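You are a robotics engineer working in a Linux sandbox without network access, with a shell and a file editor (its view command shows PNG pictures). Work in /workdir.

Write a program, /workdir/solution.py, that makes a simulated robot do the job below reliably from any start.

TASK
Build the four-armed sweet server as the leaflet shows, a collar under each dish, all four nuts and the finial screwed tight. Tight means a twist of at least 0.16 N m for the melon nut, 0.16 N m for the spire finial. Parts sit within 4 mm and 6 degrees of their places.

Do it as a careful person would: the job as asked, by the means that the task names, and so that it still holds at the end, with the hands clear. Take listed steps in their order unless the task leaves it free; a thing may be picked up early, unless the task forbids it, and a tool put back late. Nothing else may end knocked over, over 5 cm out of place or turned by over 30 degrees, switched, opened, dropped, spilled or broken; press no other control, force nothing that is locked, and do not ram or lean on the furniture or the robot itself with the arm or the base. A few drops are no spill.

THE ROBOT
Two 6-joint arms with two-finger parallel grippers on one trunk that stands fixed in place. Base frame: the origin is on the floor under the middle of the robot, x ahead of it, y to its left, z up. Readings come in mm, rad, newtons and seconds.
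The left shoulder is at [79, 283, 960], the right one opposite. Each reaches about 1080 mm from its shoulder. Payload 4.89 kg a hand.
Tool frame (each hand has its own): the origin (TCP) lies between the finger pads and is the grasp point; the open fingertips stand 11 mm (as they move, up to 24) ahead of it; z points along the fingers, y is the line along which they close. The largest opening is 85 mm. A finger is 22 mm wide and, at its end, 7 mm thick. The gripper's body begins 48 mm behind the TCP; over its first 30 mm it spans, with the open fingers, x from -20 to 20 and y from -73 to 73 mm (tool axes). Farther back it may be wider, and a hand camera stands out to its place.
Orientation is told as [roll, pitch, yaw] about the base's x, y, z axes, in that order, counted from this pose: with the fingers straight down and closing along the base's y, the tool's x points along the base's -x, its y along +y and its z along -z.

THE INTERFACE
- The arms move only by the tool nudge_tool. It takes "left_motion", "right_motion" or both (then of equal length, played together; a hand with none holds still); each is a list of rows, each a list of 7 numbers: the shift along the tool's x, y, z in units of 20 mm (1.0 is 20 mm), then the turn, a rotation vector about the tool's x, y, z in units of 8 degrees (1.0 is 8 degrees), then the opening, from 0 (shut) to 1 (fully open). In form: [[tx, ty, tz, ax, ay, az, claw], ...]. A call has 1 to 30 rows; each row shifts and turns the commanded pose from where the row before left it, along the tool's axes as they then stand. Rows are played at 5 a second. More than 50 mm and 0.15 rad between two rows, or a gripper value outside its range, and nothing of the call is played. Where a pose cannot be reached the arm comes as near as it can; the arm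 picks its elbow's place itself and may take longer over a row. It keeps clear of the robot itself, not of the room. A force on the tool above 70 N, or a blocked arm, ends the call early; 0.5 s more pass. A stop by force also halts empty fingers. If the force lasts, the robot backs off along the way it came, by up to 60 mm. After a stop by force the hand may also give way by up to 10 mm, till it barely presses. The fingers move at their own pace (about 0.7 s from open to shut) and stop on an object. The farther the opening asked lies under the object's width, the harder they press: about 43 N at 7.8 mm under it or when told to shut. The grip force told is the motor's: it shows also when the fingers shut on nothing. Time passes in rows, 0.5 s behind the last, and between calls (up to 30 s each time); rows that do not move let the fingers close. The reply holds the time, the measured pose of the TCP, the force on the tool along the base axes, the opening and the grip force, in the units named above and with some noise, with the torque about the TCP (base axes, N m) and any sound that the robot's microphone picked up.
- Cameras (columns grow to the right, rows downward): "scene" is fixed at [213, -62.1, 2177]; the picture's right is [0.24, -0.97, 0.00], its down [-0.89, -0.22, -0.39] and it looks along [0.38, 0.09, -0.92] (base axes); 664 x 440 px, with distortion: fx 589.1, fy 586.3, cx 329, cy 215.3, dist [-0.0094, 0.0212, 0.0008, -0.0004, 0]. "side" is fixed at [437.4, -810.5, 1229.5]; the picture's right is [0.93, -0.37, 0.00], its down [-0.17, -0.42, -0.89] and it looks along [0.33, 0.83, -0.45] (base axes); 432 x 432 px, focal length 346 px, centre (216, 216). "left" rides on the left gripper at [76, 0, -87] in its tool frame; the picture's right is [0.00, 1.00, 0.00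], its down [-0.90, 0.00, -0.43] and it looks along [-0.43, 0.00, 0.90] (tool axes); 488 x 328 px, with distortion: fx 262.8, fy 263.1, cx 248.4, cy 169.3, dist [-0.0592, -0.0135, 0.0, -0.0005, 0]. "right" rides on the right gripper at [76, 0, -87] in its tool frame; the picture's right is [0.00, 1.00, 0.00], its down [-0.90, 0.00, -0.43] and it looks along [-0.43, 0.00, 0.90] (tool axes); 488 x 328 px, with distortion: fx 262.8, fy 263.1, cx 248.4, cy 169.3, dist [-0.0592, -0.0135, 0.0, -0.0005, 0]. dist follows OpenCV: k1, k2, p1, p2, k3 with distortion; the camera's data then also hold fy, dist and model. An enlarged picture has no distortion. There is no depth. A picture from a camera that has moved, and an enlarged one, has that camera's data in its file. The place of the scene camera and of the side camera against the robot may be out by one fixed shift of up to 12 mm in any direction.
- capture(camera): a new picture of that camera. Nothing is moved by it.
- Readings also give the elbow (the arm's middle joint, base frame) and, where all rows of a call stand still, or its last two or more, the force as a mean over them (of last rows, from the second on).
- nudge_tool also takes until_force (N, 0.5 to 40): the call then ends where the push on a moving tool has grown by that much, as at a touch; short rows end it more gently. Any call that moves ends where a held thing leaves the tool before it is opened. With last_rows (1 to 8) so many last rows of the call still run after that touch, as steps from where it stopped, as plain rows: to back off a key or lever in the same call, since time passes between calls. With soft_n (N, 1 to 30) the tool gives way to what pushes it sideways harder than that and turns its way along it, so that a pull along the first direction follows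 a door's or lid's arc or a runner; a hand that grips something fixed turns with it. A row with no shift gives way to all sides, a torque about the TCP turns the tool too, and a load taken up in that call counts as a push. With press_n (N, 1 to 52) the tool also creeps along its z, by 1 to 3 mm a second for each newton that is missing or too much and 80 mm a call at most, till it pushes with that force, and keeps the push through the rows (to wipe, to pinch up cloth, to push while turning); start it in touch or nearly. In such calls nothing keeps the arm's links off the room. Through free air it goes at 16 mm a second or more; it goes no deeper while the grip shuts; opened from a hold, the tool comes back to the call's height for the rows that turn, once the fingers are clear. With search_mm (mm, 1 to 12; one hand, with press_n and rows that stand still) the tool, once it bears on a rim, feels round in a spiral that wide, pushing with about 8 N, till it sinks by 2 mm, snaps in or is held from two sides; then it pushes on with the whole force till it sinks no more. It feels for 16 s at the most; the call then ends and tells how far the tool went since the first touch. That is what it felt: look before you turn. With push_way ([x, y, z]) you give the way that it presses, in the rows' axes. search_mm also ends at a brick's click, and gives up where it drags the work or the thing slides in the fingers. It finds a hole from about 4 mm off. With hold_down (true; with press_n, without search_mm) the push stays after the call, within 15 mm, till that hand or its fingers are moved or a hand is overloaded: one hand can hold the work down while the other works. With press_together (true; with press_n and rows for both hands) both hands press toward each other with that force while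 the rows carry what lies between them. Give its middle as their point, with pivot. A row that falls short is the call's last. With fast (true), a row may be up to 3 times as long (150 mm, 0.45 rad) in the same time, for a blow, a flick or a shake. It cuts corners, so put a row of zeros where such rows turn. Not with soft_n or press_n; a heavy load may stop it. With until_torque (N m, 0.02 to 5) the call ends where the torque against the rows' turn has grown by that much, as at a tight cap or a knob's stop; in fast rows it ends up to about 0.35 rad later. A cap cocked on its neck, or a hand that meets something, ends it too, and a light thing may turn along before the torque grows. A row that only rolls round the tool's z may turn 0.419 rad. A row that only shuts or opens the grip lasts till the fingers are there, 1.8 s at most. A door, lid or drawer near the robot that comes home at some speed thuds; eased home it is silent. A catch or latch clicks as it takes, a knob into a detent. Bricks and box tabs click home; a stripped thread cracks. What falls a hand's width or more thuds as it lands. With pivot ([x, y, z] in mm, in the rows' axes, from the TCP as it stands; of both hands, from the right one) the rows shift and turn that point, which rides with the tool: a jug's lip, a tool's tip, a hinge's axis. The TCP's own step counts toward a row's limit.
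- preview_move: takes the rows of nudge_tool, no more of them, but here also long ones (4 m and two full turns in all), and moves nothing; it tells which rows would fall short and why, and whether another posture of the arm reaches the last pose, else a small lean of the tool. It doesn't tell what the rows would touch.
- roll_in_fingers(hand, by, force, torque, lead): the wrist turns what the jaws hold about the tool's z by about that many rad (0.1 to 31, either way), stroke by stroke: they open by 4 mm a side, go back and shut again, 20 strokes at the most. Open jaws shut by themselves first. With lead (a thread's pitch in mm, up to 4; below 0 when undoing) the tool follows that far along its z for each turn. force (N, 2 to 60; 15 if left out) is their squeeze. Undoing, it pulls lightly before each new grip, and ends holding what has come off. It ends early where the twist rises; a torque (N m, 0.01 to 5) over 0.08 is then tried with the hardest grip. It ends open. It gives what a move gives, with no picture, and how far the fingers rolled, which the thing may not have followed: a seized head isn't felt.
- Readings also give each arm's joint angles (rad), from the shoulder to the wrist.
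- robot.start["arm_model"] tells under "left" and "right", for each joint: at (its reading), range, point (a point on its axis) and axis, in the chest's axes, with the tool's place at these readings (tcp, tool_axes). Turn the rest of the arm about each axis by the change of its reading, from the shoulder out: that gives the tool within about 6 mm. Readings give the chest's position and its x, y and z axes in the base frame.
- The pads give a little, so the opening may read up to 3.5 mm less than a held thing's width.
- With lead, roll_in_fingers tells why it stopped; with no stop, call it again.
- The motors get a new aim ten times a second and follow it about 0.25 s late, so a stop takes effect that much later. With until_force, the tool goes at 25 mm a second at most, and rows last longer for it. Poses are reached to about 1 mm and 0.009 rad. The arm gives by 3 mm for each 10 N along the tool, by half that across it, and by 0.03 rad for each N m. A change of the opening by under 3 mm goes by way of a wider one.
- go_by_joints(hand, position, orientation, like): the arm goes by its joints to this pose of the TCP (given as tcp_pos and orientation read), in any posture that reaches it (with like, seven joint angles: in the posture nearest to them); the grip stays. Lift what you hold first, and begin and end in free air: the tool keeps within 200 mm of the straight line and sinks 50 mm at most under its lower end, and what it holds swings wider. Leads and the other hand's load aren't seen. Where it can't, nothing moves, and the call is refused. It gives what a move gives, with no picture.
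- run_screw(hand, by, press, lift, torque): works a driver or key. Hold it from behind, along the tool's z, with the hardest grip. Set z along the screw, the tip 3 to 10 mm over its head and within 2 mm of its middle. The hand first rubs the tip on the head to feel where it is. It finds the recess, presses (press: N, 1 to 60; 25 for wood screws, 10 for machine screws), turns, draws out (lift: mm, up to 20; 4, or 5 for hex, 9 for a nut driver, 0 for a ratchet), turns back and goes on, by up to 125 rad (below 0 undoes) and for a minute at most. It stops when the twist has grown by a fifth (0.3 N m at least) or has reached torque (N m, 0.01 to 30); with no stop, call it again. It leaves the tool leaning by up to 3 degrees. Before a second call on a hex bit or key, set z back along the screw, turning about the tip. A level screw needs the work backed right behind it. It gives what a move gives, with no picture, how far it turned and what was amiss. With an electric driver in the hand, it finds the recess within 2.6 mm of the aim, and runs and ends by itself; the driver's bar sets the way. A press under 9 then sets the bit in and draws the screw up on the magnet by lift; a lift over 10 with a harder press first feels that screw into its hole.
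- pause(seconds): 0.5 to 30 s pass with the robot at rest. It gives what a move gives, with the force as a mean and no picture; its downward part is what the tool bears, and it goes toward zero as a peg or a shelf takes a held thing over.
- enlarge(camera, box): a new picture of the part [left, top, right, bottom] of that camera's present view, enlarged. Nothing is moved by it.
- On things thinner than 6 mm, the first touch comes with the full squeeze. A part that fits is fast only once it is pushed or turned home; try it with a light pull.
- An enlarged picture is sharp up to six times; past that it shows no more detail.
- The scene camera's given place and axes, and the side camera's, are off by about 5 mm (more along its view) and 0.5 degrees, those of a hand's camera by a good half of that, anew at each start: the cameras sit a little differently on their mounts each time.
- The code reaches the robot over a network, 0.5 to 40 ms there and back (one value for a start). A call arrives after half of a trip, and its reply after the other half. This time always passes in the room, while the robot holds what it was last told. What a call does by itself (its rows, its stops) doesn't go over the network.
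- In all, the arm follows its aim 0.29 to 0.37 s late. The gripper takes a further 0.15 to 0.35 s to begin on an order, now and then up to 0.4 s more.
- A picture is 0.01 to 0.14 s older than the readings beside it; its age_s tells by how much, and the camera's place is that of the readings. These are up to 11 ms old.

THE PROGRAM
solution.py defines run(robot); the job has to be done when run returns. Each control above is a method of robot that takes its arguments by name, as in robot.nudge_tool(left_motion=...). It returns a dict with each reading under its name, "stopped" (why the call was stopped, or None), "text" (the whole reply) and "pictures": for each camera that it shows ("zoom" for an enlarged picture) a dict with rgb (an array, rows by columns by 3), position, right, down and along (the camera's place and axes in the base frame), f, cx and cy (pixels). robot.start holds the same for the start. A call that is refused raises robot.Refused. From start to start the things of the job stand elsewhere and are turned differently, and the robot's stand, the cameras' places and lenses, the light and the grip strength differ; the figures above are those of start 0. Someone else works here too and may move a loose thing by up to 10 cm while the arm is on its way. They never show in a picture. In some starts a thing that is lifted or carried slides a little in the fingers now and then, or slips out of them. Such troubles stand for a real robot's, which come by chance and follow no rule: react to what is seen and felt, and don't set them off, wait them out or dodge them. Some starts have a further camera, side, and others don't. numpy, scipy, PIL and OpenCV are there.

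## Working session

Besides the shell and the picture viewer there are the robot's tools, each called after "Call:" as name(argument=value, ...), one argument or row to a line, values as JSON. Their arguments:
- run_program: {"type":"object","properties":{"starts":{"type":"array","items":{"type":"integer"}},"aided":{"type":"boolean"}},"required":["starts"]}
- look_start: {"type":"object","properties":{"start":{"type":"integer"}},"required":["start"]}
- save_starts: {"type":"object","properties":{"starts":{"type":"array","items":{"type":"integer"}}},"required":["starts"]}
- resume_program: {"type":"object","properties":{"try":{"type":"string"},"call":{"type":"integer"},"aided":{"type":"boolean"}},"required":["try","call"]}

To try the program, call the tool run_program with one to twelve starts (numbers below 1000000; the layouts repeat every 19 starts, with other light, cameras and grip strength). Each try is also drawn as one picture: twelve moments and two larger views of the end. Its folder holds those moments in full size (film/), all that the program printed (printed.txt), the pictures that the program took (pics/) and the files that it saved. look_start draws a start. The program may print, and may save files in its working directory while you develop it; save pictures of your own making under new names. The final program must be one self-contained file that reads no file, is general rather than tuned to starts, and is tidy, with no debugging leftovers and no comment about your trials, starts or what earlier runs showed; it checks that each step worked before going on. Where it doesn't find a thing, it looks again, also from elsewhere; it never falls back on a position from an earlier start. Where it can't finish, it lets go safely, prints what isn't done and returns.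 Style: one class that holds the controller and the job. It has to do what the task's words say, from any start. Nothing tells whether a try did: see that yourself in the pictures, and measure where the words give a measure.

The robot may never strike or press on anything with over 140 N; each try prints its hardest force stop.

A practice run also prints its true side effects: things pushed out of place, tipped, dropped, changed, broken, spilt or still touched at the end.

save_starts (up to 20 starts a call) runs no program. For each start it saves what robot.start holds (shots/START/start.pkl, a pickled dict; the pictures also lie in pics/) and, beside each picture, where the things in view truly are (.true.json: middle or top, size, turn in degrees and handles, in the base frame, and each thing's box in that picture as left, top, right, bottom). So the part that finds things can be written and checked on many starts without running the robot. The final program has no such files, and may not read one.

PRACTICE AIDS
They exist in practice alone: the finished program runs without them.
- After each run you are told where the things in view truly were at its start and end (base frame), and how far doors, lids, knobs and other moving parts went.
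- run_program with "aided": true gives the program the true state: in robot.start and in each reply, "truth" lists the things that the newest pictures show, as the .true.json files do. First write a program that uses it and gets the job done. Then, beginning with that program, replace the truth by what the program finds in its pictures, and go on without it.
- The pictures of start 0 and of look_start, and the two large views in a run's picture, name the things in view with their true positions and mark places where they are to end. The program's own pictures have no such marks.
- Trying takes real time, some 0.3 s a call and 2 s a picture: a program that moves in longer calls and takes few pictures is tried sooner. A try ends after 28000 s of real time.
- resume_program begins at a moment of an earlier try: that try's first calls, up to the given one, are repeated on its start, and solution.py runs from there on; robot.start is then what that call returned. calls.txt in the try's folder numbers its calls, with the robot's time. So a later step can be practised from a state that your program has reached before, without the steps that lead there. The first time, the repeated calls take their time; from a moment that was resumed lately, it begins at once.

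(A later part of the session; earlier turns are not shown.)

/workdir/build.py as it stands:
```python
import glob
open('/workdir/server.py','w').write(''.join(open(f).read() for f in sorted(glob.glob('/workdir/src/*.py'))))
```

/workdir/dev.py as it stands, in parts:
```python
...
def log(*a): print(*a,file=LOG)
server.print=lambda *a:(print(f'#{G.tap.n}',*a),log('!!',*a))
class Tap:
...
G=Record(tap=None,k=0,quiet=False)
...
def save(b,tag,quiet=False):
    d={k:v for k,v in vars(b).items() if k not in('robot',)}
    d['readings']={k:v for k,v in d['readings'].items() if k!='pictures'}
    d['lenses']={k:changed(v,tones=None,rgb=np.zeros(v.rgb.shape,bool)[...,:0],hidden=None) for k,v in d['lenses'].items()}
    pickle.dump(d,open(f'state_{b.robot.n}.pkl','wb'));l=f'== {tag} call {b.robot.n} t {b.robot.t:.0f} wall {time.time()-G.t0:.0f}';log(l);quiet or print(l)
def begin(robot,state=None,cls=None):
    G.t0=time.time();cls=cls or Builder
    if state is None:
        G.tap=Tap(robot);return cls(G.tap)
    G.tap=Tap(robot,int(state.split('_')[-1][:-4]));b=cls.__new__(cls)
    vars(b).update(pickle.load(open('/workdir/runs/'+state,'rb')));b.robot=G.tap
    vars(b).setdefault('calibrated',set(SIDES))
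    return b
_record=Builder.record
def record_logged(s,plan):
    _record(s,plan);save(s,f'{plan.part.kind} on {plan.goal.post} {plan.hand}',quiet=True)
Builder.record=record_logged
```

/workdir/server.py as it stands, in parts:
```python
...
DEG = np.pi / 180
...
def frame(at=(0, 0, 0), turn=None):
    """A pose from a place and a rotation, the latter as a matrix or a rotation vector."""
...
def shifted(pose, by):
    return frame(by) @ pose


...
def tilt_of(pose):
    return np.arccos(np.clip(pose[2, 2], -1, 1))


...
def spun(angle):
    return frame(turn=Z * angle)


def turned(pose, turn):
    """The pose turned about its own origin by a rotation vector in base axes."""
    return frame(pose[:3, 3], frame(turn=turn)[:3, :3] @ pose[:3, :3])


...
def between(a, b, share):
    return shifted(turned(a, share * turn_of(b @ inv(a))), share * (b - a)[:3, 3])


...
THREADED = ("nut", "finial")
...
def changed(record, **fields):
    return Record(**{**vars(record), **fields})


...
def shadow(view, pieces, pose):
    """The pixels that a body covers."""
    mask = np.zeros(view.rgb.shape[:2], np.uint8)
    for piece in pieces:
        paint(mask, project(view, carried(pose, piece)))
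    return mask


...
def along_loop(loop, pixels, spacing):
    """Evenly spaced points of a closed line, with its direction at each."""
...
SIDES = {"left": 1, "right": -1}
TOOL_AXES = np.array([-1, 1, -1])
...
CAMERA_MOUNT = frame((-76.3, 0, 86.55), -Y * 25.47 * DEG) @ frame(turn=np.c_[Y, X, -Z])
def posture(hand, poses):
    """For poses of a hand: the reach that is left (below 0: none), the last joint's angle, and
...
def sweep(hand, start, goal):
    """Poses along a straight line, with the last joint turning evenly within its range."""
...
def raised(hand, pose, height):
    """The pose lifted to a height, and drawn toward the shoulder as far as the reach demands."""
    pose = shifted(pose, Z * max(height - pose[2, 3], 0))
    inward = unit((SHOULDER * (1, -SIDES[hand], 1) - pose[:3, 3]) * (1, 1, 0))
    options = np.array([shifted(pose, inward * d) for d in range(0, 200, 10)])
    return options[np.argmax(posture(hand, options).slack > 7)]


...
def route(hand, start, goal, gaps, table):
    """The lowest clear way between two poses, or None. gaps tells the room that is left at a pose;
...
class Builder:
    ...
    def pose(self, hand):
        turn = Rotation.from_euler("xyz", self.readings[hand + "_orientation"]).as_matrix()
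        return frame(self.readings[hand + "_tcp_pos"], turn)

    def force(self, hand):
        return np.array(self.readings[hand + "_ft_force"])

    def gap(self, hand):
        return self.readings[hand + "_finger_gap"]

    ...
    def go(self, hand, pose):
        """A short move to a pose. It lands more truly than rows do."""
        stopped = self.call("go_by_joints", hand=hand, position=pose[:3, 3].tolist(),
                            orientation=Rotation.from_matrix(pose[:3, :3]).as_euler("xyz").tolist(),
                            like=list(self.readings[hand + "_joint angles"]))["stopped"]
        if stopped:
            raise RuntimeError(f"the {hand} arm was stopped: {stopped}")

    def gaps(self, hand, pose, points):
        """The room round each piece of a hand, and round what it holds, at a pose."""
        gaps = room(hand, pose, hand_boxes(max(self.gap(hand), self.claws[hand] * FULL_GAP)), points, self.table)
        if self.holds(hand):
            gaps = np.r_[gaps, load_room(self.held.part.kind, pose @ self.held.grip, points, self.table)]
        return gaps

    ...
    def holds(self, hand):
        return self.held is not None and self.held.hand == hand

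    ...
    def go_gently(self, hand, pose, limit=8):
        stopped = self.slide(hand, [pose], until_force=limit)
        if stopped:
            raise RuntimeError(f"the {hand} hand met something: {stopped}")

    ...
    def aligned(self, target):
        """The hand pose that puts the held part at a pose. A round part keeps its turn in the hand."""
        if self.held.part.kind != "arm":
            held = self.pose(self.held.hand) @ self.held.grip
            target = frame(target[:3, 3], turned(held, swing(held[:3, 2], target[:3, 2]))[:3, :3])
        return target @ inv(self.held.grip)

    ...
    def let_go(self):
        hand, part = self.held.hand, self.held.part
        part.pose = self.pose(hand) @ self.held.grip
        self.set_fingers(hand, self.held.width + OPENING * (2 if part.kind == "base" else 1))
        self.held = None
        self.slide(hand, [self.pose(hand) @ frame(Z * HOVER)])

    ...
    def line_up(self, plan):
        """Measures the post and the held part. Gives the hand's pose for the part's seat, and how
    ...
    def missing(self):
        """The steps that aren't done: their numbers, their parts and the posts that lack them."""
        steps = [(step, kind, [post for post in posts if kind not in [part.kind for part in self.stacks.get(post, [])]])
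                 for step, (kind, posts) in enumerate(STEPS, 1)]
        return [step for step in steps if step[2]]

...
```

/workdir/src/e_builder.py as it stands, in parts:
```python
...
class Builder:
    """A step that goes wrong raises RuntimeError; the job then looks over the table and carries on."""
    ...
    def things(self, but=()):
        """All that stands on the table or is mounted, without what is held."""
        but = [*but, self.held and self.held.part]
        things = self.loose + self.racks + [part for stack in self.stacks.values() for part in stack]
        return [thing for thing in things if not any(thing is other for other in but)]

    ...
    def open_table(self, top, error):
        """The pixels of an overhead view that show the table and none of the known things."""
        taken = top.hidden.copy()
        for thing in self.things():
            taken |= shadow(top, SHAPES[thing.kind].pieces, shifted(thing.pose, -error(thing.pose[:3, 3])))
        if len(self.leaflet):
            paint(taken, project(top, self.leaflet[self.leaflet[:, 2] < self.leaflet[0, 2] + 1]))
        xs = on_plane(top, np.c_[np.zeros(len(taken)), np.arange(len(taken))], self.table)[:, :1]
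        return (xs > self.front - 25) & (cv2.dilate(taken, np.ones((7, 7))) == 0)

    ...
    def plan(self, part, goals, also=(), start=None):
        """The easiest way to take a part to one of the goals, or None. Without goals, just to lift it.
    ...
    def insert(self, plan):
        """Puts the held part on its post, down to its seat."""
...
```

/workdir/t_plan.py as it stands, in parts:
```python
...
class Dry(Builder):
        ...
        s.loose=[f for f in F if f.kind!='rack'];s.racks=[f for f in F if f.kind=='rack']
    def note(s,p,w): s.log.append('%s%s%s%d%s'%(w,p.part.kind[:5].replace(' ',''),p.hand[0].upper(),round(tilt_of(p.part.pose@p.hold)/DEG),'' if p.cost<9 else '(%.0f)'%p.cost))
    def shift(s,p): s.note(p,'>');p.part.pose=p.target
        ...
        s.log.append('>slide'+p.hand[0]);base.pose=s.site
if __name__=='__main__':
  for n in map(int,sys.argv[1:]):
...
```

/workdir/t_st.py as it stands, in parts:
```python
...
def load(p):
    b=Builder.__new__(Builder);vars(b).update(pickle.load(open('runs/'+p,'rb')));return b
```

```bash
cd /workdir && python - <<'E'
p='src/e_builder.py';s=open(p).read()
a='''        for thing in self.things():
            taken |= shadow('''
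assert a in s
s=s.replace(a,'''        for thing in self.things(self.racks):
            taken |= shadow(''')
s=s.replace("show the table and none of the known things","show the table, but not the leaflet or a known part")
open(p,'w').write(s)
s=open('dev.py').read()
s=s.replace("server.print=lambda *a:(print(f'#{G.tap.n}',*a),log('!!',*a))","server.print=lambda *a:(a[0][0].isupper() and print(f'#{G.tap.n}',*[str(x)[:170] for x in a]),log('!!',*a))")
s+='''_act=Builder.act
def act_logged(s):
    save(s,'act',quiet=True)
    try: _act(s)
    except RuntimeError: log(''.join(traceback.format_exc().split('\\n')[i].strip().split(', in ')[-1]+'>' for i in range(3,len(traceback.format_exc().split('\\n'))-2) if 'File' in traceback.format_exc().split('\\n')[i]));raise
Builder.act=act_logged
'''
s=s.replace("_record(s,plan);save(s,f'{plan.part.kind} on {plan.goal.post} {plan.hand}',quiet=True)","_record(s,plan);log(f'** {plan.part.kind} on {plan.goal.post} {plan.hand} #{s.robot.n} wall {time.time()-G.t0:.0f}')")
open('dev.py','w').write(s)
E
python build.py
cat > solution.py <<'E'
import sys; sys.path.insert(0,'/workdir')
from dev import *
def run(robot):
    b=begin(robot)
    b.run()
    print('wall',round(time.time()-G.t0))
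E
df -h /workdir | tail -1; du -sh runs
```

```text
/dev/vda        252G  2.3G   79G   3% /
799M	runs
```

Call:
run_program(
  starts=[28,25,34,22],
)

```text
start 28: the program ran to its end; ended at 344 s after 237 calls; force stops 0; side effects: none; picture: runs/035_start28/film.png
truly, at the start (base frame, mm): sweet server base middle [804.0, -65.0, 825.0], turned 59.0 degrees; scroll arm middle [874.0, -333.0, 766.0], turned 0.0 degrees; leaf collar middle [669.0, 260.0, 745.0], turned 99.0 degrees; small sweet dish middle [789.0, 193.0, 750.0], turned -93.0 degrees; scroll arm middle [874.0, -388.0, 766.0], turned 0.0 degrees; leaf collar middle [818.0, 103.0, 745.0], turned 165.0 degrees; small sweet dish middle [761.0, 313.0, 750.0], turned -3.0 degrees; scroll arm middle [1041.0, -476.0, 764.0], turned 171.0 degrees; leaf collar middle [912.0, 215.0, 745.0], turned -169.0 degrees; small sweet dish middle [662.0, 102.0, 750.0], turned -91.0 degrees; scroll arm middle [924.0, -569.0, 764.0], turned -40.0 degrees; leaf collar middle [1031.0, 61.0, 745.0], turned -112.0 degrees; small sweet dish middle [941.0, 353.0, 750.0], turned 91.0 degrees; flanged column middle [944.0, -218.0, 777.0], turned 70.0 degrees; leaf collar middle [926.0, -48.0, 745.0], turned -88.0 degrees; large sweet dish middle [693.0, -560.0, 750.0], turned 140.0 degrees
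truly, at the end (base frame, mm): sweet server base middle [804.0, -65.0, 825.0], turned 59.0 degrees; scroll arm middle [874.0, -333.0, 766.0], turned 0.0 degrees; leaf collar middle [669.0, 260.0, 745.0], turned 99.0 degrees; small sweet dish middle [789.0, 193.0, 750.0], turned -93.0 degrees; scroll arm middle [874.0, -388.0, 766.0], turned 0.0 degrees; leaf collar middle [818.0, 103.0, 745.0], turned 165.0 degrees; small sweet dish middle [761.0, 313.0, 750.0], turned -3.0 degrees; scroll arm middle [1041.0, -476.0, 764.0], turned 171.0 degrees; leaf collar middle [912.0, 215.0, 745.0], turned -169.0 degrees; small sweet dish middle [662.0, 102.0, 750.0], turned -91.0 degrees; scroll arm middle [924.0, -569.0, 764.0], turned -40.0 degrees; leaf collar middle [1031.0, 61.0, 745.0], turned -112.0 degrees; small sweet dish middle [941.0, 353.0, 750.0], turned 91.0 degrees; flanged column middle [944.0, -218.0, 777.0], turned 70.0 degrees; leaf collar middle [926.0, -48.0, 745.0], turned -88.0 degrees; large sweet dish middle [693.0, -560.0, 750.0], turned 140.0 degrees
#55 Setback: no clear way for the right hand
#75 Setback: no clear way for the right hand
#95 Setback: no clear way for the right hand
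#115 Setback: no clear way for the right hand
#135 Setback: no clear way for the right hand
#155 Setback: no clear way for the right hand
#175 Setback: no clear way for the right hand
#195 Setback: no clear way for the right hand
#215 Setback: no clear way for the right hand
#235 Setback: no clear way for the right hand
#237 Not done, still to be mounted: 4 x arm, 1 x column, 4 x collar, 4 x small dish, 4 x nut, 1 x collar, 1 x large dish, 1 x finial
wall 518

start 25: the program ran to its end; ended at 1668 s after 987 calls; force stops 0; side effects: none; picture: runs/035_start25/film.png
truly, at the start (base frame, mm): sweet server base middle [867.0, 60.0, 825.0], turned 63.0 degrees; scroll arm middle [1001.0, -170.0, 764.0], turned 1.0 degrees; leaf collar middle [676.0, 226.0, 745.0], turned -171.0 degrees; small sweet dish middle [849.0, 312.0, 750.0], turned 26.0 degrees; scroll arm middle [1003.0, -270.0, 764.0], turned -174.0 degrees; leaf collar middle [966.0, 377.0, 745.0], turned -168.0 degrees; small sweet dish middle [797.0, 503.0, 750.0], turned 144.0 degrees; scroll arm middle [1005.0, -71.0, 764.0], turned 73.0 degrees; leaf collar middle [739.0, 366.0, 745.0], turned 16.0 degrees; small sweet dish middle [693.0, 132.0, 750.0], turned 4.0 degrees; scroll arm middle [928.0, -414.0, 749.0], turned -76.0 degrees; leaf collar middle [682.0, 309.0, 745.0], turned -119.0 degrees; small sweet dish middle [969.0, 505.0, 750.0], turned -51.0 degrees; flanged column middle [678.0, -223.0, 777.0], turned -93.0 degrees; leaf collar middle [845.0, 194.0, 745.0], turned 171.0 degrees; large sweet dish middle [728.0, -351.0, 750.0], turned 60.0 degrees
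truly, at the end (base frame, mm): sweet server base middle [707.0, 101.0, 825.0], turned 28.0 degrees; scroll arm middle [780.0, -232.0, 764.0], turned 15.0 degrees; leaf collar middle [676.0, 226.0, 745.0], turned -171.0 degrees; small sweet dish middle [849.0, 312.0, 750.0], turned 26.0 degrees; scroll arm middle [740.0, 38.0, 808.0], turned -62.0 degrees; leaf collar middle [966.0, 377.0, 745.0], turned -168.0 degrees; small sweet dish middle [797.0, 503.0, 750.0], turned 144.0 degrees; scroll arm middle [674.0, 164.0, 808.0], turned 118.0 degrees; leaf collar middle [739.0, 366.0, 745.0], turned 16.0 degrees; small sweet dish middle [695.0, -123.0, 750.0], turned 3.0 degrees; scroll arm middle [928.0, -414.0, 749.0], turned -76.0 degrees; leaf collar middle [743.0, 237.0, 745.0], turned -114.0 degrees; small sweet dish middle [969.0, 505.0, 750.0], turned -51.0 degrees; flanged column middle [678.0, -223.0, 777.0], turned -93.0 degrees; leaf collar middle [845.0, 194.0, 745.0], turned 171.0 degrees; large sweet dish middle [728.0, -351.0, 750.0], turned 60.0 degrees
#31 Setback: the left camera lost sight of a collar
#175 Setback: no clear way for the right hand
#256 Setback: no clear way for the right hand
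#371 Setback: no clear way for the right hand
#426 Setback: no clear way for the right hand
#482 Setback: no clear way for the right hand
#521 Setback: no clear way for the left hand
#615 Setback: no clear way for the right hand
#655 Setback: no clear way for the right hand
#695 Setback: no clear way for the right hand
#735 Setback: no clear way for the right hand
#775 Setback: no clear way for the right hand
#815 Setback: no clear way for the right hand
#855 Setback: no clear way for the right hand
#895 Setback: no clear way for the right hand
#936 Setback: no clear way for the right hand
#977 Setback: no clear way for the right hand
#987 Not done, still to be mounted: 2 x arm, 1 x column, 4 x collar, 4 x small dish, 4 x nut, 1 x collar, 1 x large dish, 1 x finial
wall 2327

start 34: the program ran to its end; ended at 1745 s after 979 calls; force stops 0; side effects: none; picture: runs/035_start34/film.png
truly, at the start (base frame, mm): sweet server base middle [912.0, -131.0, 825.0], turned -86.0 degrees; scroll arm middle [1007.0, -538.0, 764.0], turned 19.0 degrees; leaf collar middle [596.0, 33.0, 745.0], turned -174.0 degrees; small sweet dish middle [695.0, 47.0, 750.0], turned 41.0 degrees; scroll arm middle [880.0, -517.0, 749.0], turned 98.0 degrees; leaf collar middle [764.0, -91.0, 745.0], turned -75.0 degrees; small sweet dish middle [728.0, 257.0, 750.0], turned 70.0 degrees; scroll arm middle [904.0, -321.0, 764.0], turned 99.0 degrees; leaf collar middle [601.0, 206.0, 745.0], turned 5.0 degrees; small sweet dish middle [672.0, -129.0, 750.0], turned -13.0 degrees; scroll arm middle [936.0, -696.0, 764.0], turned 69.0 degrees; leaf collar middle [731.0, -300.0, 745.0], turned 2.0 degrees; small sweet dish middle [894.0, 254.0, 750.0], turned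 11.0 degrees; flanged column middle [675.0, -489.0, 777.0], turned -136.0 degrees; leaf collar middle [789.0, -308.0, 745.0], turned 43.0 degrees; large sweet dish middle [710.0, -700.0, 750.0], turned 177.0 degrees
truly, at the end (base frame, mm): sweet server base middle [759.0, 37.0, 825.0], turned -73.0 degrees; scroll arm middle [924.0, -514.0, 764.0], turned 0.0 degrees; leaf collar middle [596.0, 33.0, 745.0], turned -174.0 degrees; small sweet dish middle [648.0, -249.0, 750.0], turned 13.0 degrees; scroll arm middle [738.0, 105.0, 808.0], turned 107.0 degrees; leaf collar middle [755.0, -177.0, 745.0], turned -90.0 degrees; small sweet dish middle [728.0, 257.0, 750.0], turned 70.0 degrees; scroll arm middle [780.0, -31.0, 808.0], turned -73.0 degrees; leaf collar middle [601.0, 206.0, 745.0], turned 5.0 degrees; small sweet dish middle [672.0, -129.0, 750.0], turned -13.0 degrees; scroll arm middle [936.0, -696.0, 764.0], turned 69.0 degrees; leaf collar middle [731.0, -300.0, 745.0], turned 2.0 degrees; small sweet dish middle [894.0, 254.0, 750.0], turned 11.0 degrees; flanged column middle [675.0, -489.0, 777.0], turned -136.0 degrees; leaf collar middle [789.0, -308.0, 745.0], turned 43.0 degrees; large sweet dish middle [710.0, -700.0, 750.0], turned 177.0 degrees
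#137 Setback: the right arm was stopped: stopped in row 8 (right hand): the held thing left the tool; the commanded pose is now the measured one
#194 Setback: no clear way for the right hand
#238 Setback: no clear way for the right hand
#275 Setback: the right arm was stopped: stopped in row 1 (right hand): the held thing left the tool; the commanded pose is now the measured one
#344 Setback: no clear way for the right hand
#388 Setback: no clear way for the right hand
#511 Setback: the right arm was stopped: stopped in row 7 (right hand): the held thing left the tool; the commanded pose is now the measured one
#600 Setback: no clear way for the right hand
#641 Setback: no clear way for the right hand
#682 Setback: no clear way for the right hand
#723 Setback: no clear way for the right hand
#764 Setback: no clear way for the right hand
#805 Setback: no clear way for the right hand
#846 Setback: no clear way for the right hand
#887 Setback: no clear way for the right hand
#928 Setback: no clear way for the right hand
#969 Setback: no clear way for the right hand
#979 Not done, still to be mounted: 2 x arm, 1 x column, 4 x collar, 4 x small dish, 4 x nut, 1 x collar, 1 x large dish, 1 x finial
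wall 2405

start 22: the program ran to its end; ended at 290 s after 199 calls; force stops 0; side effects: ss arm3 is still touched; picture: runs/035_start22/film.png
truly, at the start (base frame, mm): sweet server base middle [740.0, 21.0, 825.0], turned -161.0 degrees; scroll arm middle [758.0, -136.0, 764.0], turned 1.0 degrees; leaf collar middle [666.0, 298.0, 745.0], turned 104.0 degrees; small sweet dish middle [836.0, 263.0, 750.0], turned -51.0 degrees; scroll arm middle [1017.0, -396.0, 764.0], turned -72.0 degrees; leaf collar middle [946.0, 136.0, 745.0], turned 159.0 degrees; small sweet dish middle [901.0, 37.0, 750.0], turned -92.0 degrees; scroll arm middle [929.0, -281.0, 764.0], turned -121.0 degrees; leaf collar middle [745.0, 379.0, 745.0], turned -43.0 degrees; small sweet dish middle [698.0, 218.0, 750.0], turned 179.0 degrees; scroll arm middle [937.0, -407.0, 764.0], turned -87.0 degrees; leaf collar middle [869.0, 405.0, 745.0], turned 110.0 degrees; small sweet dish middle [982.0, 407.0, 750.0], turned 78.0 degrees; flanged column middle [796.0, -242.0, 777.0], turned 102.0 degrees; leaf collar middle [995.0, 20.0, 745.0], turned -53.0 degrees; large sweet dish middle [722.0, -411.0, 750.0], turned -80.0 degrees
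truly, at the end (base frame, mm): sweet server base middle [720.0, 40.0, 825.0], turned -135.0 degrees; scroll arm middle [770.0, -11.0, 808.0], turned -45.0 degrees; leaf collar middle [666.0, 298.0, 745.0], turned 104.0 degrees; small sweet dish middle [836.0, 263.0, 750.0], turned -51.0 degrees; scroll arm middle [1017.0, -396.0, 764.0], turned -72.0 degrees; leaf collar middle [946.0, 136.0, 745.0], turned 159.0 degrees; small sweet dish middle [901.0, 37.0, 750.0], turned -92.0 degrees; scroll arm middle [670.0, -11.0, 808.0], turned -135.0 degrees; leaf collar middle [745.0, 379.0, 745.0], turned -43.0 degrees; small sweet dish middle [698.0, 218.0, 750.0], turned 179.0 degrees; scroll arm middle [671.0, 90.0, 843.0], turned 136.0 degrees; leaf collar middle [869.0, 405.0, 745.0], turned 110.0 degrees; small sweet dish middle [982.0, 407.0, 750.0], turned 78.0 degrees; flanged column middle [796.0, -242.0, 777.0], turned 102.0 degrees; leaf collar middle [995.0, 20.0, 745.0], turned -53.0 degrees; large sweet dish middle [722.0, -411.0, 750.0], turned -80.0 degrees
#189 Setback: no clear way for the right hand
#190 Setback: no clear way for the right hand
#191 Setback: no clear way for the right hand
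#192 Setback: no clear way for the right hand
#193 Setback: no clear way for the right hand
#194 Setback: no clear way for the right hand
#195 Setback: no clear way for the right hand
#196 Setback: no clear way for the right hand
#197 Setback: no clear way for the right hand
#198 Setback: no clear way for the right hand
#199 The hands aren't clear: no clear way for the right hand
#199 Not done, still to be mounted: 2 x arm, 1 x column, 4 x collar, 4 x small dish, 4 x nut, 1 x collar, 1 x large dish, 1 x finial
wall 353
```

```bash
cd /workdir && for s in 28 22; do echo == $s; grep -n -B7 -m1 "Setback" runs/035_start$s/log.txt | cut -c1-170; done; for s in 25 34; do echo == $s; grep -B2 "Setback" runs/035_start$s/log.txt | grep -v "^--" | cut -c1-130 | head -30; grep "Not found" runs/035_start$s/log.txt | sort | uniq -c; done
```

```text
== 28
37-== act call 50 t 65 wall 106
38-  #51 nudg l t72 w111 [ 400.2  520.6 1020.9] F[0.4 0.7 0.8] g85.3 travel<park 
39-  #52 go_b l t72 w112 [ 399.7  519.6 1020.6] F[ 0.4 -0.8  0.1] g85.3 travel<park 
40-  #53 nudg r t79 w117 [910.    1.8 825. ] F[ 0.3 -0.9  0. ] g85.2 travel<calibrate 
41-  #54 go_b r t80 w118 [911.4   0.1 821. ] F[-0.3  0.1  0.3] g85.2 travel<calibrate 
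42-  fit11 #55 calibrate collar 0.92 d [1.35 0.63 2.46] w [-0. -0.  0.]
43-act>calibrate>travel>
44:!! Setback: no clear way for the right hand
== 22
177-  #184 go_b r t274 w334 [680.9  81.5 845.2] F[-0.9 -0.7  0.3] g9.8 thread_on<insert 
178-  #185 go_b r t274 w335 [680.7  81.2 844.3] F[-1.1 -2.1  2.1] g9.8 thread_on<insert 
179-  #186 nudg r t276 w337 [680.4  81.2 835.9] F[-3.4 -1.3 -1.1] g9.8 insert<mount stopped in row 5 (right hand): TOUCH
180-  #187 nudg r t278 w338 [680.5  81.5 835.7] F[-3.  -1.5  0.7] g9.8 touch_down<insert stopped in row 4 (right hand): TOUCH
181-  fit37 #188 measure_grip arm 0.89 d [-0.12  0.65  0.78] w [-3.4 -1.   0.3]
182-  #189 nudg r t279 w341 [681.5  80.9 859. ] F[ 0.  -1.1 -0.7] g9.8 insert<mount 
183-act>mount>insert>line_up>measure_post>travel>
184:!! Setback: no clear way for the right hand
== 25
  fit4 #31 calibrate collar 0.00 d [ 0.03 -0.02  0.  ] w [-0. -0. -0.]
act>calibrate>
!! Setback: the left camera lost sight of a collar
  fit37 #175 measure_grip arm 0.91 d [-0.24 -0.67 -0.31] w [ 0.8  0.9 -0.3]
act>mount>insert>line_up>travel>
!! Setback: no clear way for the right hand
  #256 nudg r t376 w467 [657.2  74.8 860.8] F[ 0.8 -0.2 -0.1] g10.2 insert<mount 
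act>mount>insert>line_up>measure_post>travel>
!! Setback: no clear way for the right hand
  fit54 #371 measure_grip arm 0.91 d [ 0.28 -0.25 -1.1 ] w [ 0.2 -0.6 -0.1]
act>mount>insert>line_up>travel>
!! Setback: no clear way for the right hand
  fit60 #426 measure_grip arm 0.89 d [ 0.53  0.47 -1.73] w [-0.1 -0.9 -0.4]
act>mount>insert>line_up>travel>
!! Setback: no clear way for the right hand
  fit66 #482 measure_grip arm 0.91 d [ 0.07 -0.21 -0.71] w [ 0.9 -0.7  0.2]
act>mount>insert>line_up>travel>
!! Setback: no clear way for the right hand
  fit69 #521 measure_grip arm 0.81 d [-0.12 -0.35  0.31] w [ 1.1 -0.4 -0.4]
act>mount>insert>line_up>travel>
!! Setback: no clear way for the left hand
  fit80 #615 measure_grip arm 0.90 d [ 0.37  0.06 -1.  ] w [ 0.5 -0.9  0.2]
act>mount>insert>line_up>travel>
!! Setback: no clear way for the right hand
  fit83 #655 measure_grip arm 0.90 d [ 0.48  0.1  -1.86] w [-0.1 -1.1  0.1]
act>mount>insert>line_up>travel>
!! Setback: no clear way for the right hand
  fit86 #695 measure_grip arm 0.88 d [-0.01 -0.33 -1.92] w [ 1.2 -1.1  0.3]
act>mount>insert>line_up>travel>
!! Setback: no clear way for the right hand
== 34
  #137 nudg r t224 w273 [ 904.3 -334.3  975.9] F[-0.7 -1.3  0.2] g0.0 travel<measure_post stopped in row 8 (right hand): the held 
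act>mount>insert>line_up>measure_post>travel>
!! Setback: the right arm was stopped: stopped in row 8 (right hand): the held thing left the tool; the commanded pose is now the 
  fit37 #194 measure_grip arm 0.86 d [ 0.23  0.6  -0.25] w [-0.4 -0.4  0.4]
act>mount>insert>line_up>travel>
!! Setback: no clear way for the right hand
  fit41 #238 measure_grip arm 0.86 d [ 0.34 -0.15 -1.96] w [ 0.7 -1.3  0.4]
act>mount>insert>line_up>travel>
!! Setback: no clear way for the right hand
  #275 nudg r t459 w573 [ 910.7 -289.3  809.5] F[-0.2 -0.6 -0.6] g0.0 travel<measure_post stopped in row 1 (right hand): the held 
act>mount>insert>line_up>measure_post>travel>
!! Setback: the right arm was stopped: stopped in row 1 (right hand): the held thing left the tool; the commanded pose is now the 
  fit53 #344 measure_grip arm 0.92 d [-0.12 -0.55  1.03] w [ 0.3 -3.2  0.2]
act>mount>insert>line_up>travel>
!! Setback: no clear way for the right hand
  fit57 #388 measure_grip arm 0.87 d [-0.05  0.3  -1.96] w [-0.2 -1.1  0.3]
act>mount>insert>line_up>travel>
!! Setback: no clear way for the right hand
  #511 nudg r t880 w1087 [ 910.5 -495.6  937.3] F[ 0.4  0.3 -1.2] g0.0 travel<measure_post stopped in row 7 (right hand): the held
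act>mount>insert>line_up>measure_post>travel>
!! Setback: the right arm was stopped: stopped in row 7 (right hand): the held thing left the tool; the commanded pose is now the 
  fit81 #600 measure_grip arm 0.89 d [ 0.08 -0.05 -0.74] w [0.1 0.  0.5]
act>mount>insert>line_up>travel>
!! Setback: no clear way for the right hand
  fit84 #641 measure_grip arm 0.88 d [-0.18  0.38 -1.5 ] w [ 0.5 -0.7  0.3]
act>mount>insert>line_up>travel>
!! Setback: no clear way for the right hand
  fit87 #682 measure_grip arm 0.89 d [-0.08  0.15 -1.93] w [ 0.6 -0.6  0.5]
act>mount>insert>line_up>travel>
!! Setback: no clear way for the right hand
```

```bash
cd /workdir && for n in 137 275 511; do grep -B9 -A14 "^  #$n " runs/035_start34/log.txt | grep -v "^==" | cut -c1-125 | grep -v "park" | head -16; echo; done
```

```text
  #130 nudg r t213 w262 [ 904.3 -325.9  840.8] F[ 0.4  0.5 -1.1] g18.5 travel<take 
  #131 go_b r t214 w263 [ 903.4 -327.4  842.1] F[-0.2  0.5 -0.1] g18.5 travel<take 
  fit30 #132 locate arm 0.90 d [ 0.42 -0.38 -0.23] w [-0.2 -0.5 -0.2]
  #133 nudg r t217 w266 [ 903.8 -333.7  789.6] F[0.  0.2 0.1] g18.5 go_gently<take 
  #134 go_b r t218 w267 [ 905.1 -334.3  782.5] F[-1.2  1.   0.7] g18.5 take<mount 
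  #135 nudg r t220 w268 [ 905.1 -334.3  782.7] F[-1.1  0.9 -0.6] g10.3 set_fingers<take 
  #136 nudg r t221 w270 [ 905.1 -335.2  810.1] F[-0.1  0.8 -1.3] g10.3 go_gently<take 
  #137 nudg r t224 w273 [ 904.3 -334.3  975.9] F[-0.7 -1.3  0.2] g0.0 travel<measure_post stopped in row 8 (right hand): the 
act>mount>insert>line_up>measure_post>travel>
!! Setback: the right arm was stopped: stopped in row 8 (right hand): the held thing left the tool; the commanded pose is now
  #138 nudg r t226 w274 [ 904.5 -334.7  977.4] F[-0.2  0.5 -0.5] g17.9 set_fingers<let_go 
  #139 nudg r t227 w275 [ 901.3 -327.5 1035.6] F[ 0.6 -0.2  0.5] g17.9 let_go<back_off 
  #158 nudg r t252 w314 [760.3  36.5 972.7] F[ 0.4 -0.7  0. ] g17.9 travel<look_at 
  #159 go_b r t253 w316 [758.1  36.8 970.8] F[-0.5 -0.6 -0.1] g17.9 travel<look_at 
  fit31 #160 locate base 0.87 d [ 0.81 -0.22 -0.16] w [-0.  -0.  17.3]
  #161 nudg r t261 w326 [ 886.  -298.8  820.5] F[ 0.  -0.2  0.1] g32.1 travel<take 

  fit42 #267 locate base 0.89 d [-0.02 -0.2  -0.08] w [-0.  -0.  17.3]
  #268 nudg r t450 w564 [ 918.8 -286.3  843.8] F[-0.4 -0.2 -0.6] g18.1 travel<take 
  #269 go_b r t450 w564 [ 917.8 -285.9  842.7] F[0.4 0.5 0.4] g18.1 travel<take 
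  fit43 #270 locate arm 0.88 d [-0.98 -0.52 -0.12] w [0.2 0.7 0.1]
  #271 nudg r t454 w567 [ 910.9 -288.5  788.6] F[ 0.2  0.1 -0.1] g18.1 go_gently<take 
  #272 go_b r t454 w568 [ 909.9 -288.7  783.1] F[-1.2  0.   0.6] g18.1 take<mount 
  #273 nudg r t456 w569 [ 909.9 -288.7  783.2] F[0.3 0.  0.4] g9.8 set_fingers<take 
  #274 nudg r t458 w571 [ 910.7 -289.4  810.6] F[0.3 0.2 0.7] g0.9 go_gently<take 
  #275 nudg r t459 w573 [ 910.7 -289.3  809.5] F[-0.2 -0.6 -0.6] g0.0 travel<measure_post stopped in row 1 (right hand): the 
act>mount>insert>line_up>measure_post>travel>
!! Setback: the right arm was stopped: stopped in row 1 (right hand): the held thing left the tool; the commanded pose is now
  #276 nudg r t460 w574 [ 910.7 -289.4  809.9] F[-1.  -0.1  0. ] g18.0 set_fingers<let_go 
  #277 nudg r t461 w574 [ 918.  -287.3  869. ] F[-0.3  0.6  0.2] g18.0 let_go<back_off 
  #296 nudg r t490 w621 [759.2  38.6 969.1] F[ 0.6 -0.3 -0.2] g18.0 travel<look_at 
  #297 go_b r t491 w623 [759.3  36.6 970.5] F[ 0.1 -1.2  0.6] g18.0 travel<look_at 
  fit44 #298 locate base 0.88 d [ 0.02 -0.11  0.12] w [-0.  -0.  17.3]

  #503 nudg r t866 w1075 [ 921.5 -466.8  831.1] F[0.3 0.  0.6] g18.3 travel<take 
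  #504 nudg r t869 w1077 [ 916.6 -493.   842. ] F[0.  0.4 0.1] g18.3 travel<take 
  #505 go_b r t870 w1078 [ 918.  -492.6  841.4] F[ 0.2 -0.4  0.2] g18.3 travel<take 
  fit70 #506 locate arm 0.93 d [ 0.13 -0.02  0.25] w [-0.2 -0.2 -0.2]
  #507 nudg r t873 w1080 [ 911.8 -496.4  788.7] F[ 0.5  1.  -0.7] g18.3 go_gently<take 
  #508 go_b r t874 w1081 [ 911.  -496.5  782.4] F[0.1 0.  0.6] g18.3 take<mount 
  #509 nudg r t876 w1082 [ 911.  -496.6  782.4] F[0.3 0.6 1.1] g9.7 set_fingers<take 
  #510 nudg r t878 w1084 [ 911.  -495.9  809.6] F[-0.1  0.4 -1.3] g9.7 go_gently<take 
  #511 nudg r t880 w1087 [ 910.5 -495.6  937.3] F[ 0.4  0.3 -1.2] g0.0 travel<measure_post stopped in row 7 (right hand): the
act>mount>insert>line_up>measure_post>travel>
!! Setback: the right arm was stopped: stopped in row 7 (right hand): the held thing left the tool; the commanded pose is now
  #512 nudg r t882 w1088 [ 911.  -495.9  938.9] F[0.1 0.5 0.3] g18.2 set_fingers<let_go 
  #513 nudg r t883 w1089 [ 914.9 -493.6  981.5] F[-0.4 -0.8 -1.5] g18.2 let_go<back_off  ['right hand out of reach, approache
  #532 nudg r t914 w1134 [ 901.4 -497.9  842.1] F[-0.5  0.5 -0.6] g18.2 travel<take 
  #533 go_b r t914 w1135 [ 901.3 -500.2  842.4] F[-0.3 -0.2 -0.1] g18.2 travel<take 
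  fit71 #534 locate arm 0.87 d [ 0.86  0.28 -0.67] w [-0.2  0.7  0.2]
```

View /workdir/runs/035_start34/film.png

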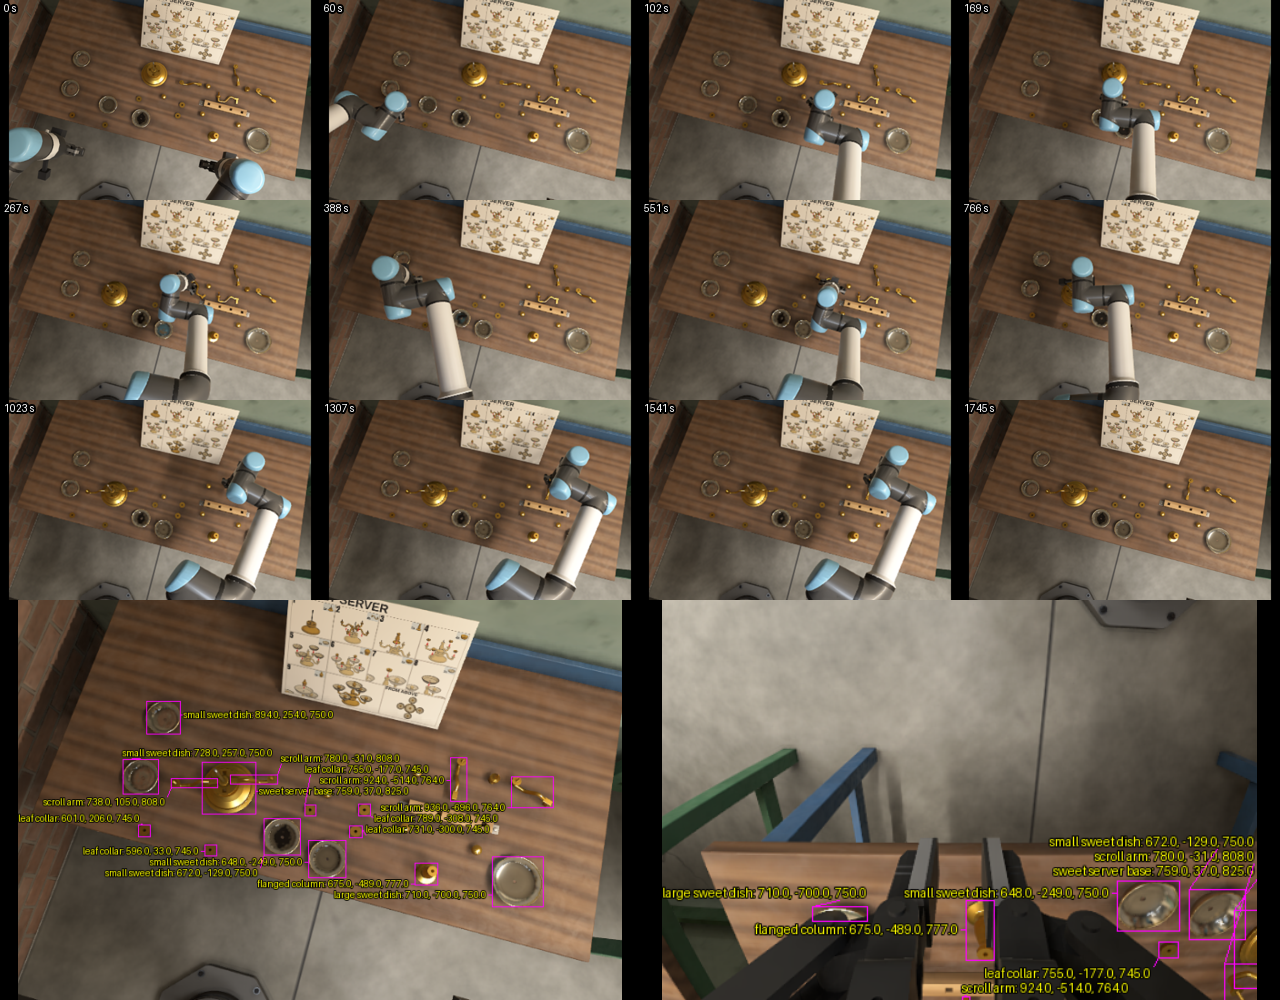

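```bash
cd /workdir
cat > t_dry.py <<'E'
"""offline kinematic dry run of the whole program on the saved surveys"""
from dbg import *
import server,sys,time,traceback
class Fake:
    class Refused(Exception): pass
    def __init__(s,n):
        s.start=pickle.load(open(f'/workdir/shots/{n}/start.pkl','rb'));s.n=0;s.rows=0
        s.p={h:frame(s.start[h+'_tcp_pos'],Rotation.from_euler('xyz',s.start[h+'_orientation']).as_matrix()) for h in SIDES};s.g={h:85. for h in SIDES}
    def out(s):
        s.n+=1;r={'stopped':None}
        for h in SIDES:
            r[h+'_tcp_pos']=s.p[h][:3,3].copy();r[h+'_orientation']=Rotation.from_matrix(s.p[h][:3,:3]).as_euler('xyz');r[h+'_ft_force']=[0,0,0]
            r[h+'_finger_gap']=max(s.g[h],s.b.held.width if s.b.holds(h) else 0)
        return r
    def nudge_tool(s,left_motion=(),right_motion=(),**k):
        for h,rows in(('left',left_motion),('right',right_motion)):
            for r in rows:
                s.p[h]=s.p[h]@frame(np.array(r[:3])*20*TOOL_AXES,np.array(r[3:6])*8*DEG*TOOL_AXES);s.g[h]=r[6]*85
                s.rows+=max(1,norm(r[:3])*4 if 'until_force' in k else 1)
                if posture(h,s.p[h]).slack<-3: s.b.log.append('REACH:'+sys._getframe(3).f_code.co_name)
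        return s.out()
    def go_by_joints(s,hand,position,orientation,like):
        s.p[hand]=frame(position,Rotation.from_euler('xyz',orientation).as_matrix());return s.out()
server.fit=lambda views,body,pose,*a,**k:(pose,0.9)
class Dry(Builder):
    def __init__(s,n):
        r=Fake(n%19);r.b=s;Builder.__init__(s,r);s.n=n;s.log=[];s.rng=np.random.default_rng(n);s.first=True
    def survey(s):
        if not s.first:
            s.cleared=None
            for p in s.loose: p.sure=bool(p.sure)
            return
        s.first=False
        e,lf,F=pickle.load(open(f'/workdir/shots/{s.n%19}/found.pkl','rb'));s.front=e[0]
        foot=along_loop(lf,lf[:,:2],8)[0];s.leaflet=np.vstack([foot+(0.4*z,0,z) for z in range(0,330,10)])
        off=np.r_[s.rng.normal(0,3,2),0]
        for f in F: f.sure=False;f.lost=False;f.sighting=None;f.pose=shifted(f.pose,off)
        s.loose=[f for f in F if f.kind!='rack'];s.racks=[f for f in F if f.kind=='rack']
        for f in s.loose:
            if f.kind=='base': f.pose=f.pose@spun(s.rng.uniform(0,1.57))
    def snap(s,hand,points,*a,**k):
        v=changed(s.lenses[hand],pose=s.pose(hand)@CAMERA_MOUNT,hand=s.pose(hand));return v
    def calibrate(s,hand): s.calibrated.add(hand)
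    def locate(s,hand,part): part.sure=True
    def check_grip(s): pass
    def check_seat(s,p): pass
    def measure_grip(s):
        g=s.held.grip;s.held.grip=turned(shifted(g,s.rng.normal(0,.6,3)),s.rng.normal(0,.012,3)) if s.held.part.kind not in THREADED else g
    def take(s,p):
        s.log.append('%s%s%s%d'%('>'*(p.goal.post is None),p.part.kind[:5].replace(' ',''),p.hand[0].upper(),round(tilt_of(p.part.pose@p.hold)/DEG)))
        return Builder.take(s,p)
    def set_down(s,target,height):
        s.go(s.held.hand,s.aligned(target));p=s.held.part;s.let_go();p.pose=target
    def insert(s,p): s.go(p.hand,s.line_up(p)[0]);s.let_go()
    screw_on=insert
    def slide_base(s,base): s.log.append('>slide');Builder.slide_base(s,base)
    def act(s):
        try: Builder.act(s)
        except RuntimeError as e:
            s.log.append('!!'+'>'.join(f.name for f in traceback.extract_tb(e.__traceback__)[2:])+':'+str(e)[:40])
            if not hasattr(s,'dumped'): s.dumped=1;pickle.dump({k:v for k,v in vars(s).items() if k!='robot'},open(f'/tmp/dry{s.n}.pkl','wb'))
            if sum(l[:2]=='!!' for l in s.log)>3: raise SystemExit
            raise
server.print=lambda *a:None
if __name__=='__main__':
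  for n in map(int,sys.argv[1:]):
    t=time.process_time();b=Dry(n)
    try: b.run()
    except SystemExit: pass
    print(n,'FAIL' if b.missing() else 'ok','cpu%.0f'%(time.process_time()-t),'calls',b.robot.n,'rows%.0f'%b.robot.rows,'shifts',sum(l[0]=='>' for l in b.log),' '.join(l for l in b.log if l[:2] in('!!','RE') or (b.missing() and l[0]=='>')),flush=True)
E
cat > /tmp/t.py <<'E'
import sys;sys.path.insert(0,'/workdir')
from t_dry import *
def route2(hand,start,goal,gaps,table):
    p=route(hand,start,goal,gaps,table)
    if p is None:
        print('start',start[:3,3],gaps(start).round(),'\ngoal',goal[:3,3],gaps(goal).round(),round(tilt_of(goal)/DEG))
        for h in (0,130,170,250,360):
            c=[start,raised(hand,start,table+h),raised(hand,goal,table+h),goal]
            path=[q for a,b in zip(c,c[1:]) if not np.allclose(a,b) for q in sweep(hand,a,b)]
            q=[between(a,b,s) for a,b in zip([start]+path,path) for s in (1/3,2/3,1)]
            print(h,np.min([gaps(x) for x in q],0).round(),min(posture(hand,x).slack for x in q).round())
        raise SystemExit
    return p
server.route=route2
for n in (6,3,15):
    try: Dry(n).run()
    except SystemExit: pass
E
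time python /tmp/t.py
```

```text
start [733.13 147.43 905.52] [25. 25. 25. 25. 25. 25. 25. 21. 25. 25. 25. 25. 25.] 
goal [663.2  145.85 859.14] [25. 25. 25. 25. 25. 25. 25. 25. 25. 25. 25. 25.  8.] 7
0 [25. 25. 25. 23. 25. 12. 25. 13. 25. 25. 25. 25.  7.] 213.0
130 [25. 25. 25. 23. 25. 12. 25. 15. 25. 25. 25. 25.  7.] 213.0
170 [25. 25. 25. 23. 25. 19. 25. 22. 25. 25. 25. 25.  6.] 204.0
250 [25. 25. 25. 25. 25. 25. 25. 25. 25. 25. 25. 25.  8.] 176.0
360 [25. 25. 25. 25. 25. 25. 25. 25. 25. 25. 25. 25.  8.] 124.0
start [737.91 -12.01 905.52] [25. 25. 25. 25. 25. 20. 25. 20. 25. 25. 25. 25. 25.] 
goal [737.6   57.74 858.08] [25. 25. 25. 25. 25. 25. 25. 25. 25. 25. 25. 25.  8.] 8
0 [25. 21. 25. 18. 25.  6. 25.  8. 25. 25. 25. 25.  6.] 50.0
130 [25. 21. 25. 17. 25.  6. 25. 11. 25. 25. 25. 25.  6.] 48.0
170 [25. 21. 25. 18. 25. 16. 25. 21. 25. 25. 25. 25.  5.] 38.0
250 [25. 25. 25. 25. 25. 25. 25. 25. 25. 25. 25. 25.  8.] 14.0
360 [24. 25. 25. 25. 25. 25. 25. 25. 25. 25. 25. 25.  0.] 11.0
start [768.01  35.72 905.53] [25. 25. 25. 25. 22. 25. 20. 25. 25. 25. 25. 25. 25.] 
goal [698.05  34.91 857.51] [25. 25. 25. 25. 25. 25. 25. 25. 25. 25. 25. 25.  8.] 8
0 [23. 25. 20. 25.  9. 25. 11. 25. 25. 25. 25. 25.  5.] 103.0
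130 [23. 25. 20. 25.  9. 25. 13. 25. 25. 25. 25. 25.  5.] 103.0
170 [23. 25. 20. 25. 17. 25. 22. 25. 25. 25. 25. 25.  5.] 94.0
250 [25. 25. 25. 25. 25. 25. 25. 25. 25. 25. 25. 25.  8.] 71.0
360 [25. 25. 25. 25. 25. 25. 25. 25. 25. 25. 25. 25.  8.] 26.0
real	1m0.975s
user	1m0.482s
sys	0m0.212s
```

```bash
cd /workdir && grep -B13 "^  #189 " runs/035_start22/log.txt | cut -c1-135; echo; grep -B14 "^  #256 " runs/035_start25/log.txt | cut -c1-135; echo; grep -h -B12 "^\*\* arm" runs/035_start22/log.txt | grep -v "^--" | cut -c1-135 | grep -v "let_go"
```

```text
  #176 go_b r t266 w325 [682.1  80.5 849.7] F[-0.7 -0.8 -1.2] g9.8 settle<thread_on 
  #177 go_b r t267 w326 [682.   80.6 849.7] F[-0.4 -0.1 -1.6] g9.8 settle<thread_on 
  #178 go_b r t268 w327 [682.   80.6 849.7] F[-1.3 -0.1 -1.6] g9.8 settle<thread_on 
  #179 go_b r t269 w328 [681.2  81.2 846.2] F[-0.1  0.  -2. ] g9.8 thread_on<insert 
  #180 go_b r t270 w329 [681.3  81.2 845.3] F[ 0.5 -0.3 -0.3] g9.8 thread_on<insert 
  #181 go_b r t271 w330 [680.9  80.9 844.4] F[-1.7 -2.   2.8] g9.8 thread_on<insert 
  #182 go_b r t272 w331 [681.   81.8 849. ] F[ 0.4  1.  -0.5] g9.8 settle<thread_on 
  #183 go_b r t273 w333 [680.8  81.7 846.8] F[-0.9 -0.3 -0.2] g9.8 thread_on<insert 
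  #184 go_b r t274 w334 [680.9  81.5 845.2] F[-0.9 -0.7  0.3] g9.8 thread_on<insert 
  #185 go_b r t274 w335 [680.7  81.2 844.3] F[-1.1 -2.1  2.1] g9.8 thread_on<insert 
  #186 nudg r t276 w337 [680.4  81.2 835.9] F[-3.4 -1.3 -1.1] g9.8 insert<mount stopped in row 5 (right hand): TOUCH
  #187 nudg r t278 w338 [680.5  81.5 835.7] F[-3.  -1.5  0.7] g9.8 touch_down<insert stopped in row 4 (right hand): TOUCH
  fit37 #188 measure_grip arm 0.89 d [-0.12  0.65  0.78] w [-3.4 -1.   0.3]
  #189 nudg r t279 w341 [681.5  80.9 859. ] F[ 0.  -1.1 -0.7] g9.8 insert<mount 

  #242 go_b r t363 w451 [656.7  75.3 849.1] F[-0.6 -0.4 -2.4] g10.2 settle<thread_on 
  #243 go_b r t364 w451 [655.4  75.8 846.7] F[ 0.3  0.1 -1.8] g10.2 thread_on<insert 
  #244 go_b r t365 w452 [655.6  75.8 845.3] F[-0.4 -0.5 -2. ] g10.2 thread_on<insert 
  #245 go_b r t366 w453 [655.8  75.4 844.4] F[-0.1 -2.   2.5] g10.2 thread_on<insert 
  #246 go_b r t366 w454 [656.2  74.3 848.9] F[-0.3  0.3 -1.9] g10.2 settle<thread_on 
  #247 go_b r t367 w455 [654.9  74.8 850.2] F[-0.4  0.  -1. ] g10.2 settle<thread_on 
  #248 go_b r t368 w457 [655.   74.7 850.2] F[ 0.3 -0.2 -1.4] g10.2 settle<thread_on 
  #249 go_b r t369 w458 [656.1  75.1 849.4] F[-0.6  0.3 -1.5] g10.2 settle<thread_on 
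  #250 go_b r t370 w459 [655.   74.4 846.6] F[ 0.2 -0.1 -1.7] g10.2 thread_on<insert 
  #251 go_b r t370 w459 [655.2  74.5 844.8] F[-0.4 -0.9 -1.5] g10.2 thread_on<insert 
  #252 go_b r t371 w460 [655.1  74.4 843.6] F[ 1.  -0.6  0.8] g10.2 thread_on<insert 
  #253 nudg r t373 w462 [655.2  74.1 831.6] F[ 0.3 -1.6 -0.5] g10.2 insert<mount 
  #254 nudg r t374 w464 [655.3  74.3 830.2] F[0.6 0.3 1. ] g10.2 touch_down<insert stopped in row 5 (right hand): TOUCH
  fit42 #255 measure_grip arm 0.86 d [ 0.03 -0.08 -0.21] w [ 0.3 -1.1 -0.2]
  #256 nudg r t376 w467 [657.2  74.8 860.8] F[ 0.8 -0.2 -0.1] g10.2 insert<mount 

  #116 go_b r t187 w236 [760.5  -0.6 859.8] F[-0.2 -0.1 -1.5] g9.7 travel<line_up 
  #117 go_b r t188 w236 [760.6  -0.8 849.9] F[ 0.1 -0.1 -0.9] g9.7 settle<thread_on 
  #118 go_b r t189 w237 [760.7  -1.1 847.6] F[ 0.3 -0.3 -0.4] g9.7 thread_on<insert 
  #119 go_b r t190 w238 [761.3  -1.2 846.6] F[ 1.1 -1.3  1.9] g9.7 thread_on<insert 
  #120 go_b r t191 w239 [761.2  -1.6 842.7] F[ 0.3 -1.7 -1. ] g9.7 thread_on<insert 
  #121 nudg r t192 w240 [760.9  -1.8 833.6] F[ 3.6 -1.2 -0.9] g9.7 insert<mount 
  #122 nudg r t195 w242 [761.   -1.6 828.4] F[ 1.  -1.2  0.1] g9.7 touch_down<insert stopped in row 9 (right hand): TOUCH
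  fit27 #123 measure_grip arm 0.90 d [-0.64  0.13 -0.33] w [-0.1  0.  -0.1]
  fit28 #126 check_seat arm 0.96 d [ 0.2  -0.88 -0.06] w [ 1.5  0.9 -0. ]
!! seat arm 0.96 [-0.05 -0.4   1.35] 1.8 0.74
** arm on 3 right #126 wall 249
  #143 go_b r t222 w276 [679.3  -0.9 850.1] F[ 1.2  0.2 -1.3] g10.1 settle<thread_on 
  #144 go_b r t223 w276 [679.3  -1.7 849.9] F[ 0.3  0.  -1.6] g10.1 settle<thread_on 
  #145 go_b r t224 w277 [679.5  -1.8 847. ] F[-0.2  0.  -1.3] g10.1 thread_on<insert 
  #146 go_b r t224 w278 [679.4  -1.8 845.2] F[ 0.5  0.5 -2. ] g10.1 thread_on<insert 
  #147 go_b r t225 w279 [679.5  -1.9 842.8] F[ 0.1  1.5 -2.4] g10.1 thread_on<insert 
  #148 nudg r t227 w280 [679.6  -2.2 833.1] F[-1.6  1.9 -0.1] g10.1 insert<mount 
  #149 nudg r t230 w283 [678.9  -2.  826.5] F[-1.1  0.   0.4] g10.1 touch_down<insert stopped in row 10 (right hand): TOUCH
  fit32 #150 measure_grip arm 0.89 d [-0.16 -0.3   0.76] w [ 0.4 -0.3 -0.4]
  fit33 #153 check_seat arm 0.91 d [-0.04 -0.69 -1.66] w [ 0.9 -1.6  0.5]
!! seat arm 0.91 [ 0.14 -0.09 -0.14] 1.9 1.0
** arm on 2 right #153 wall 287
```

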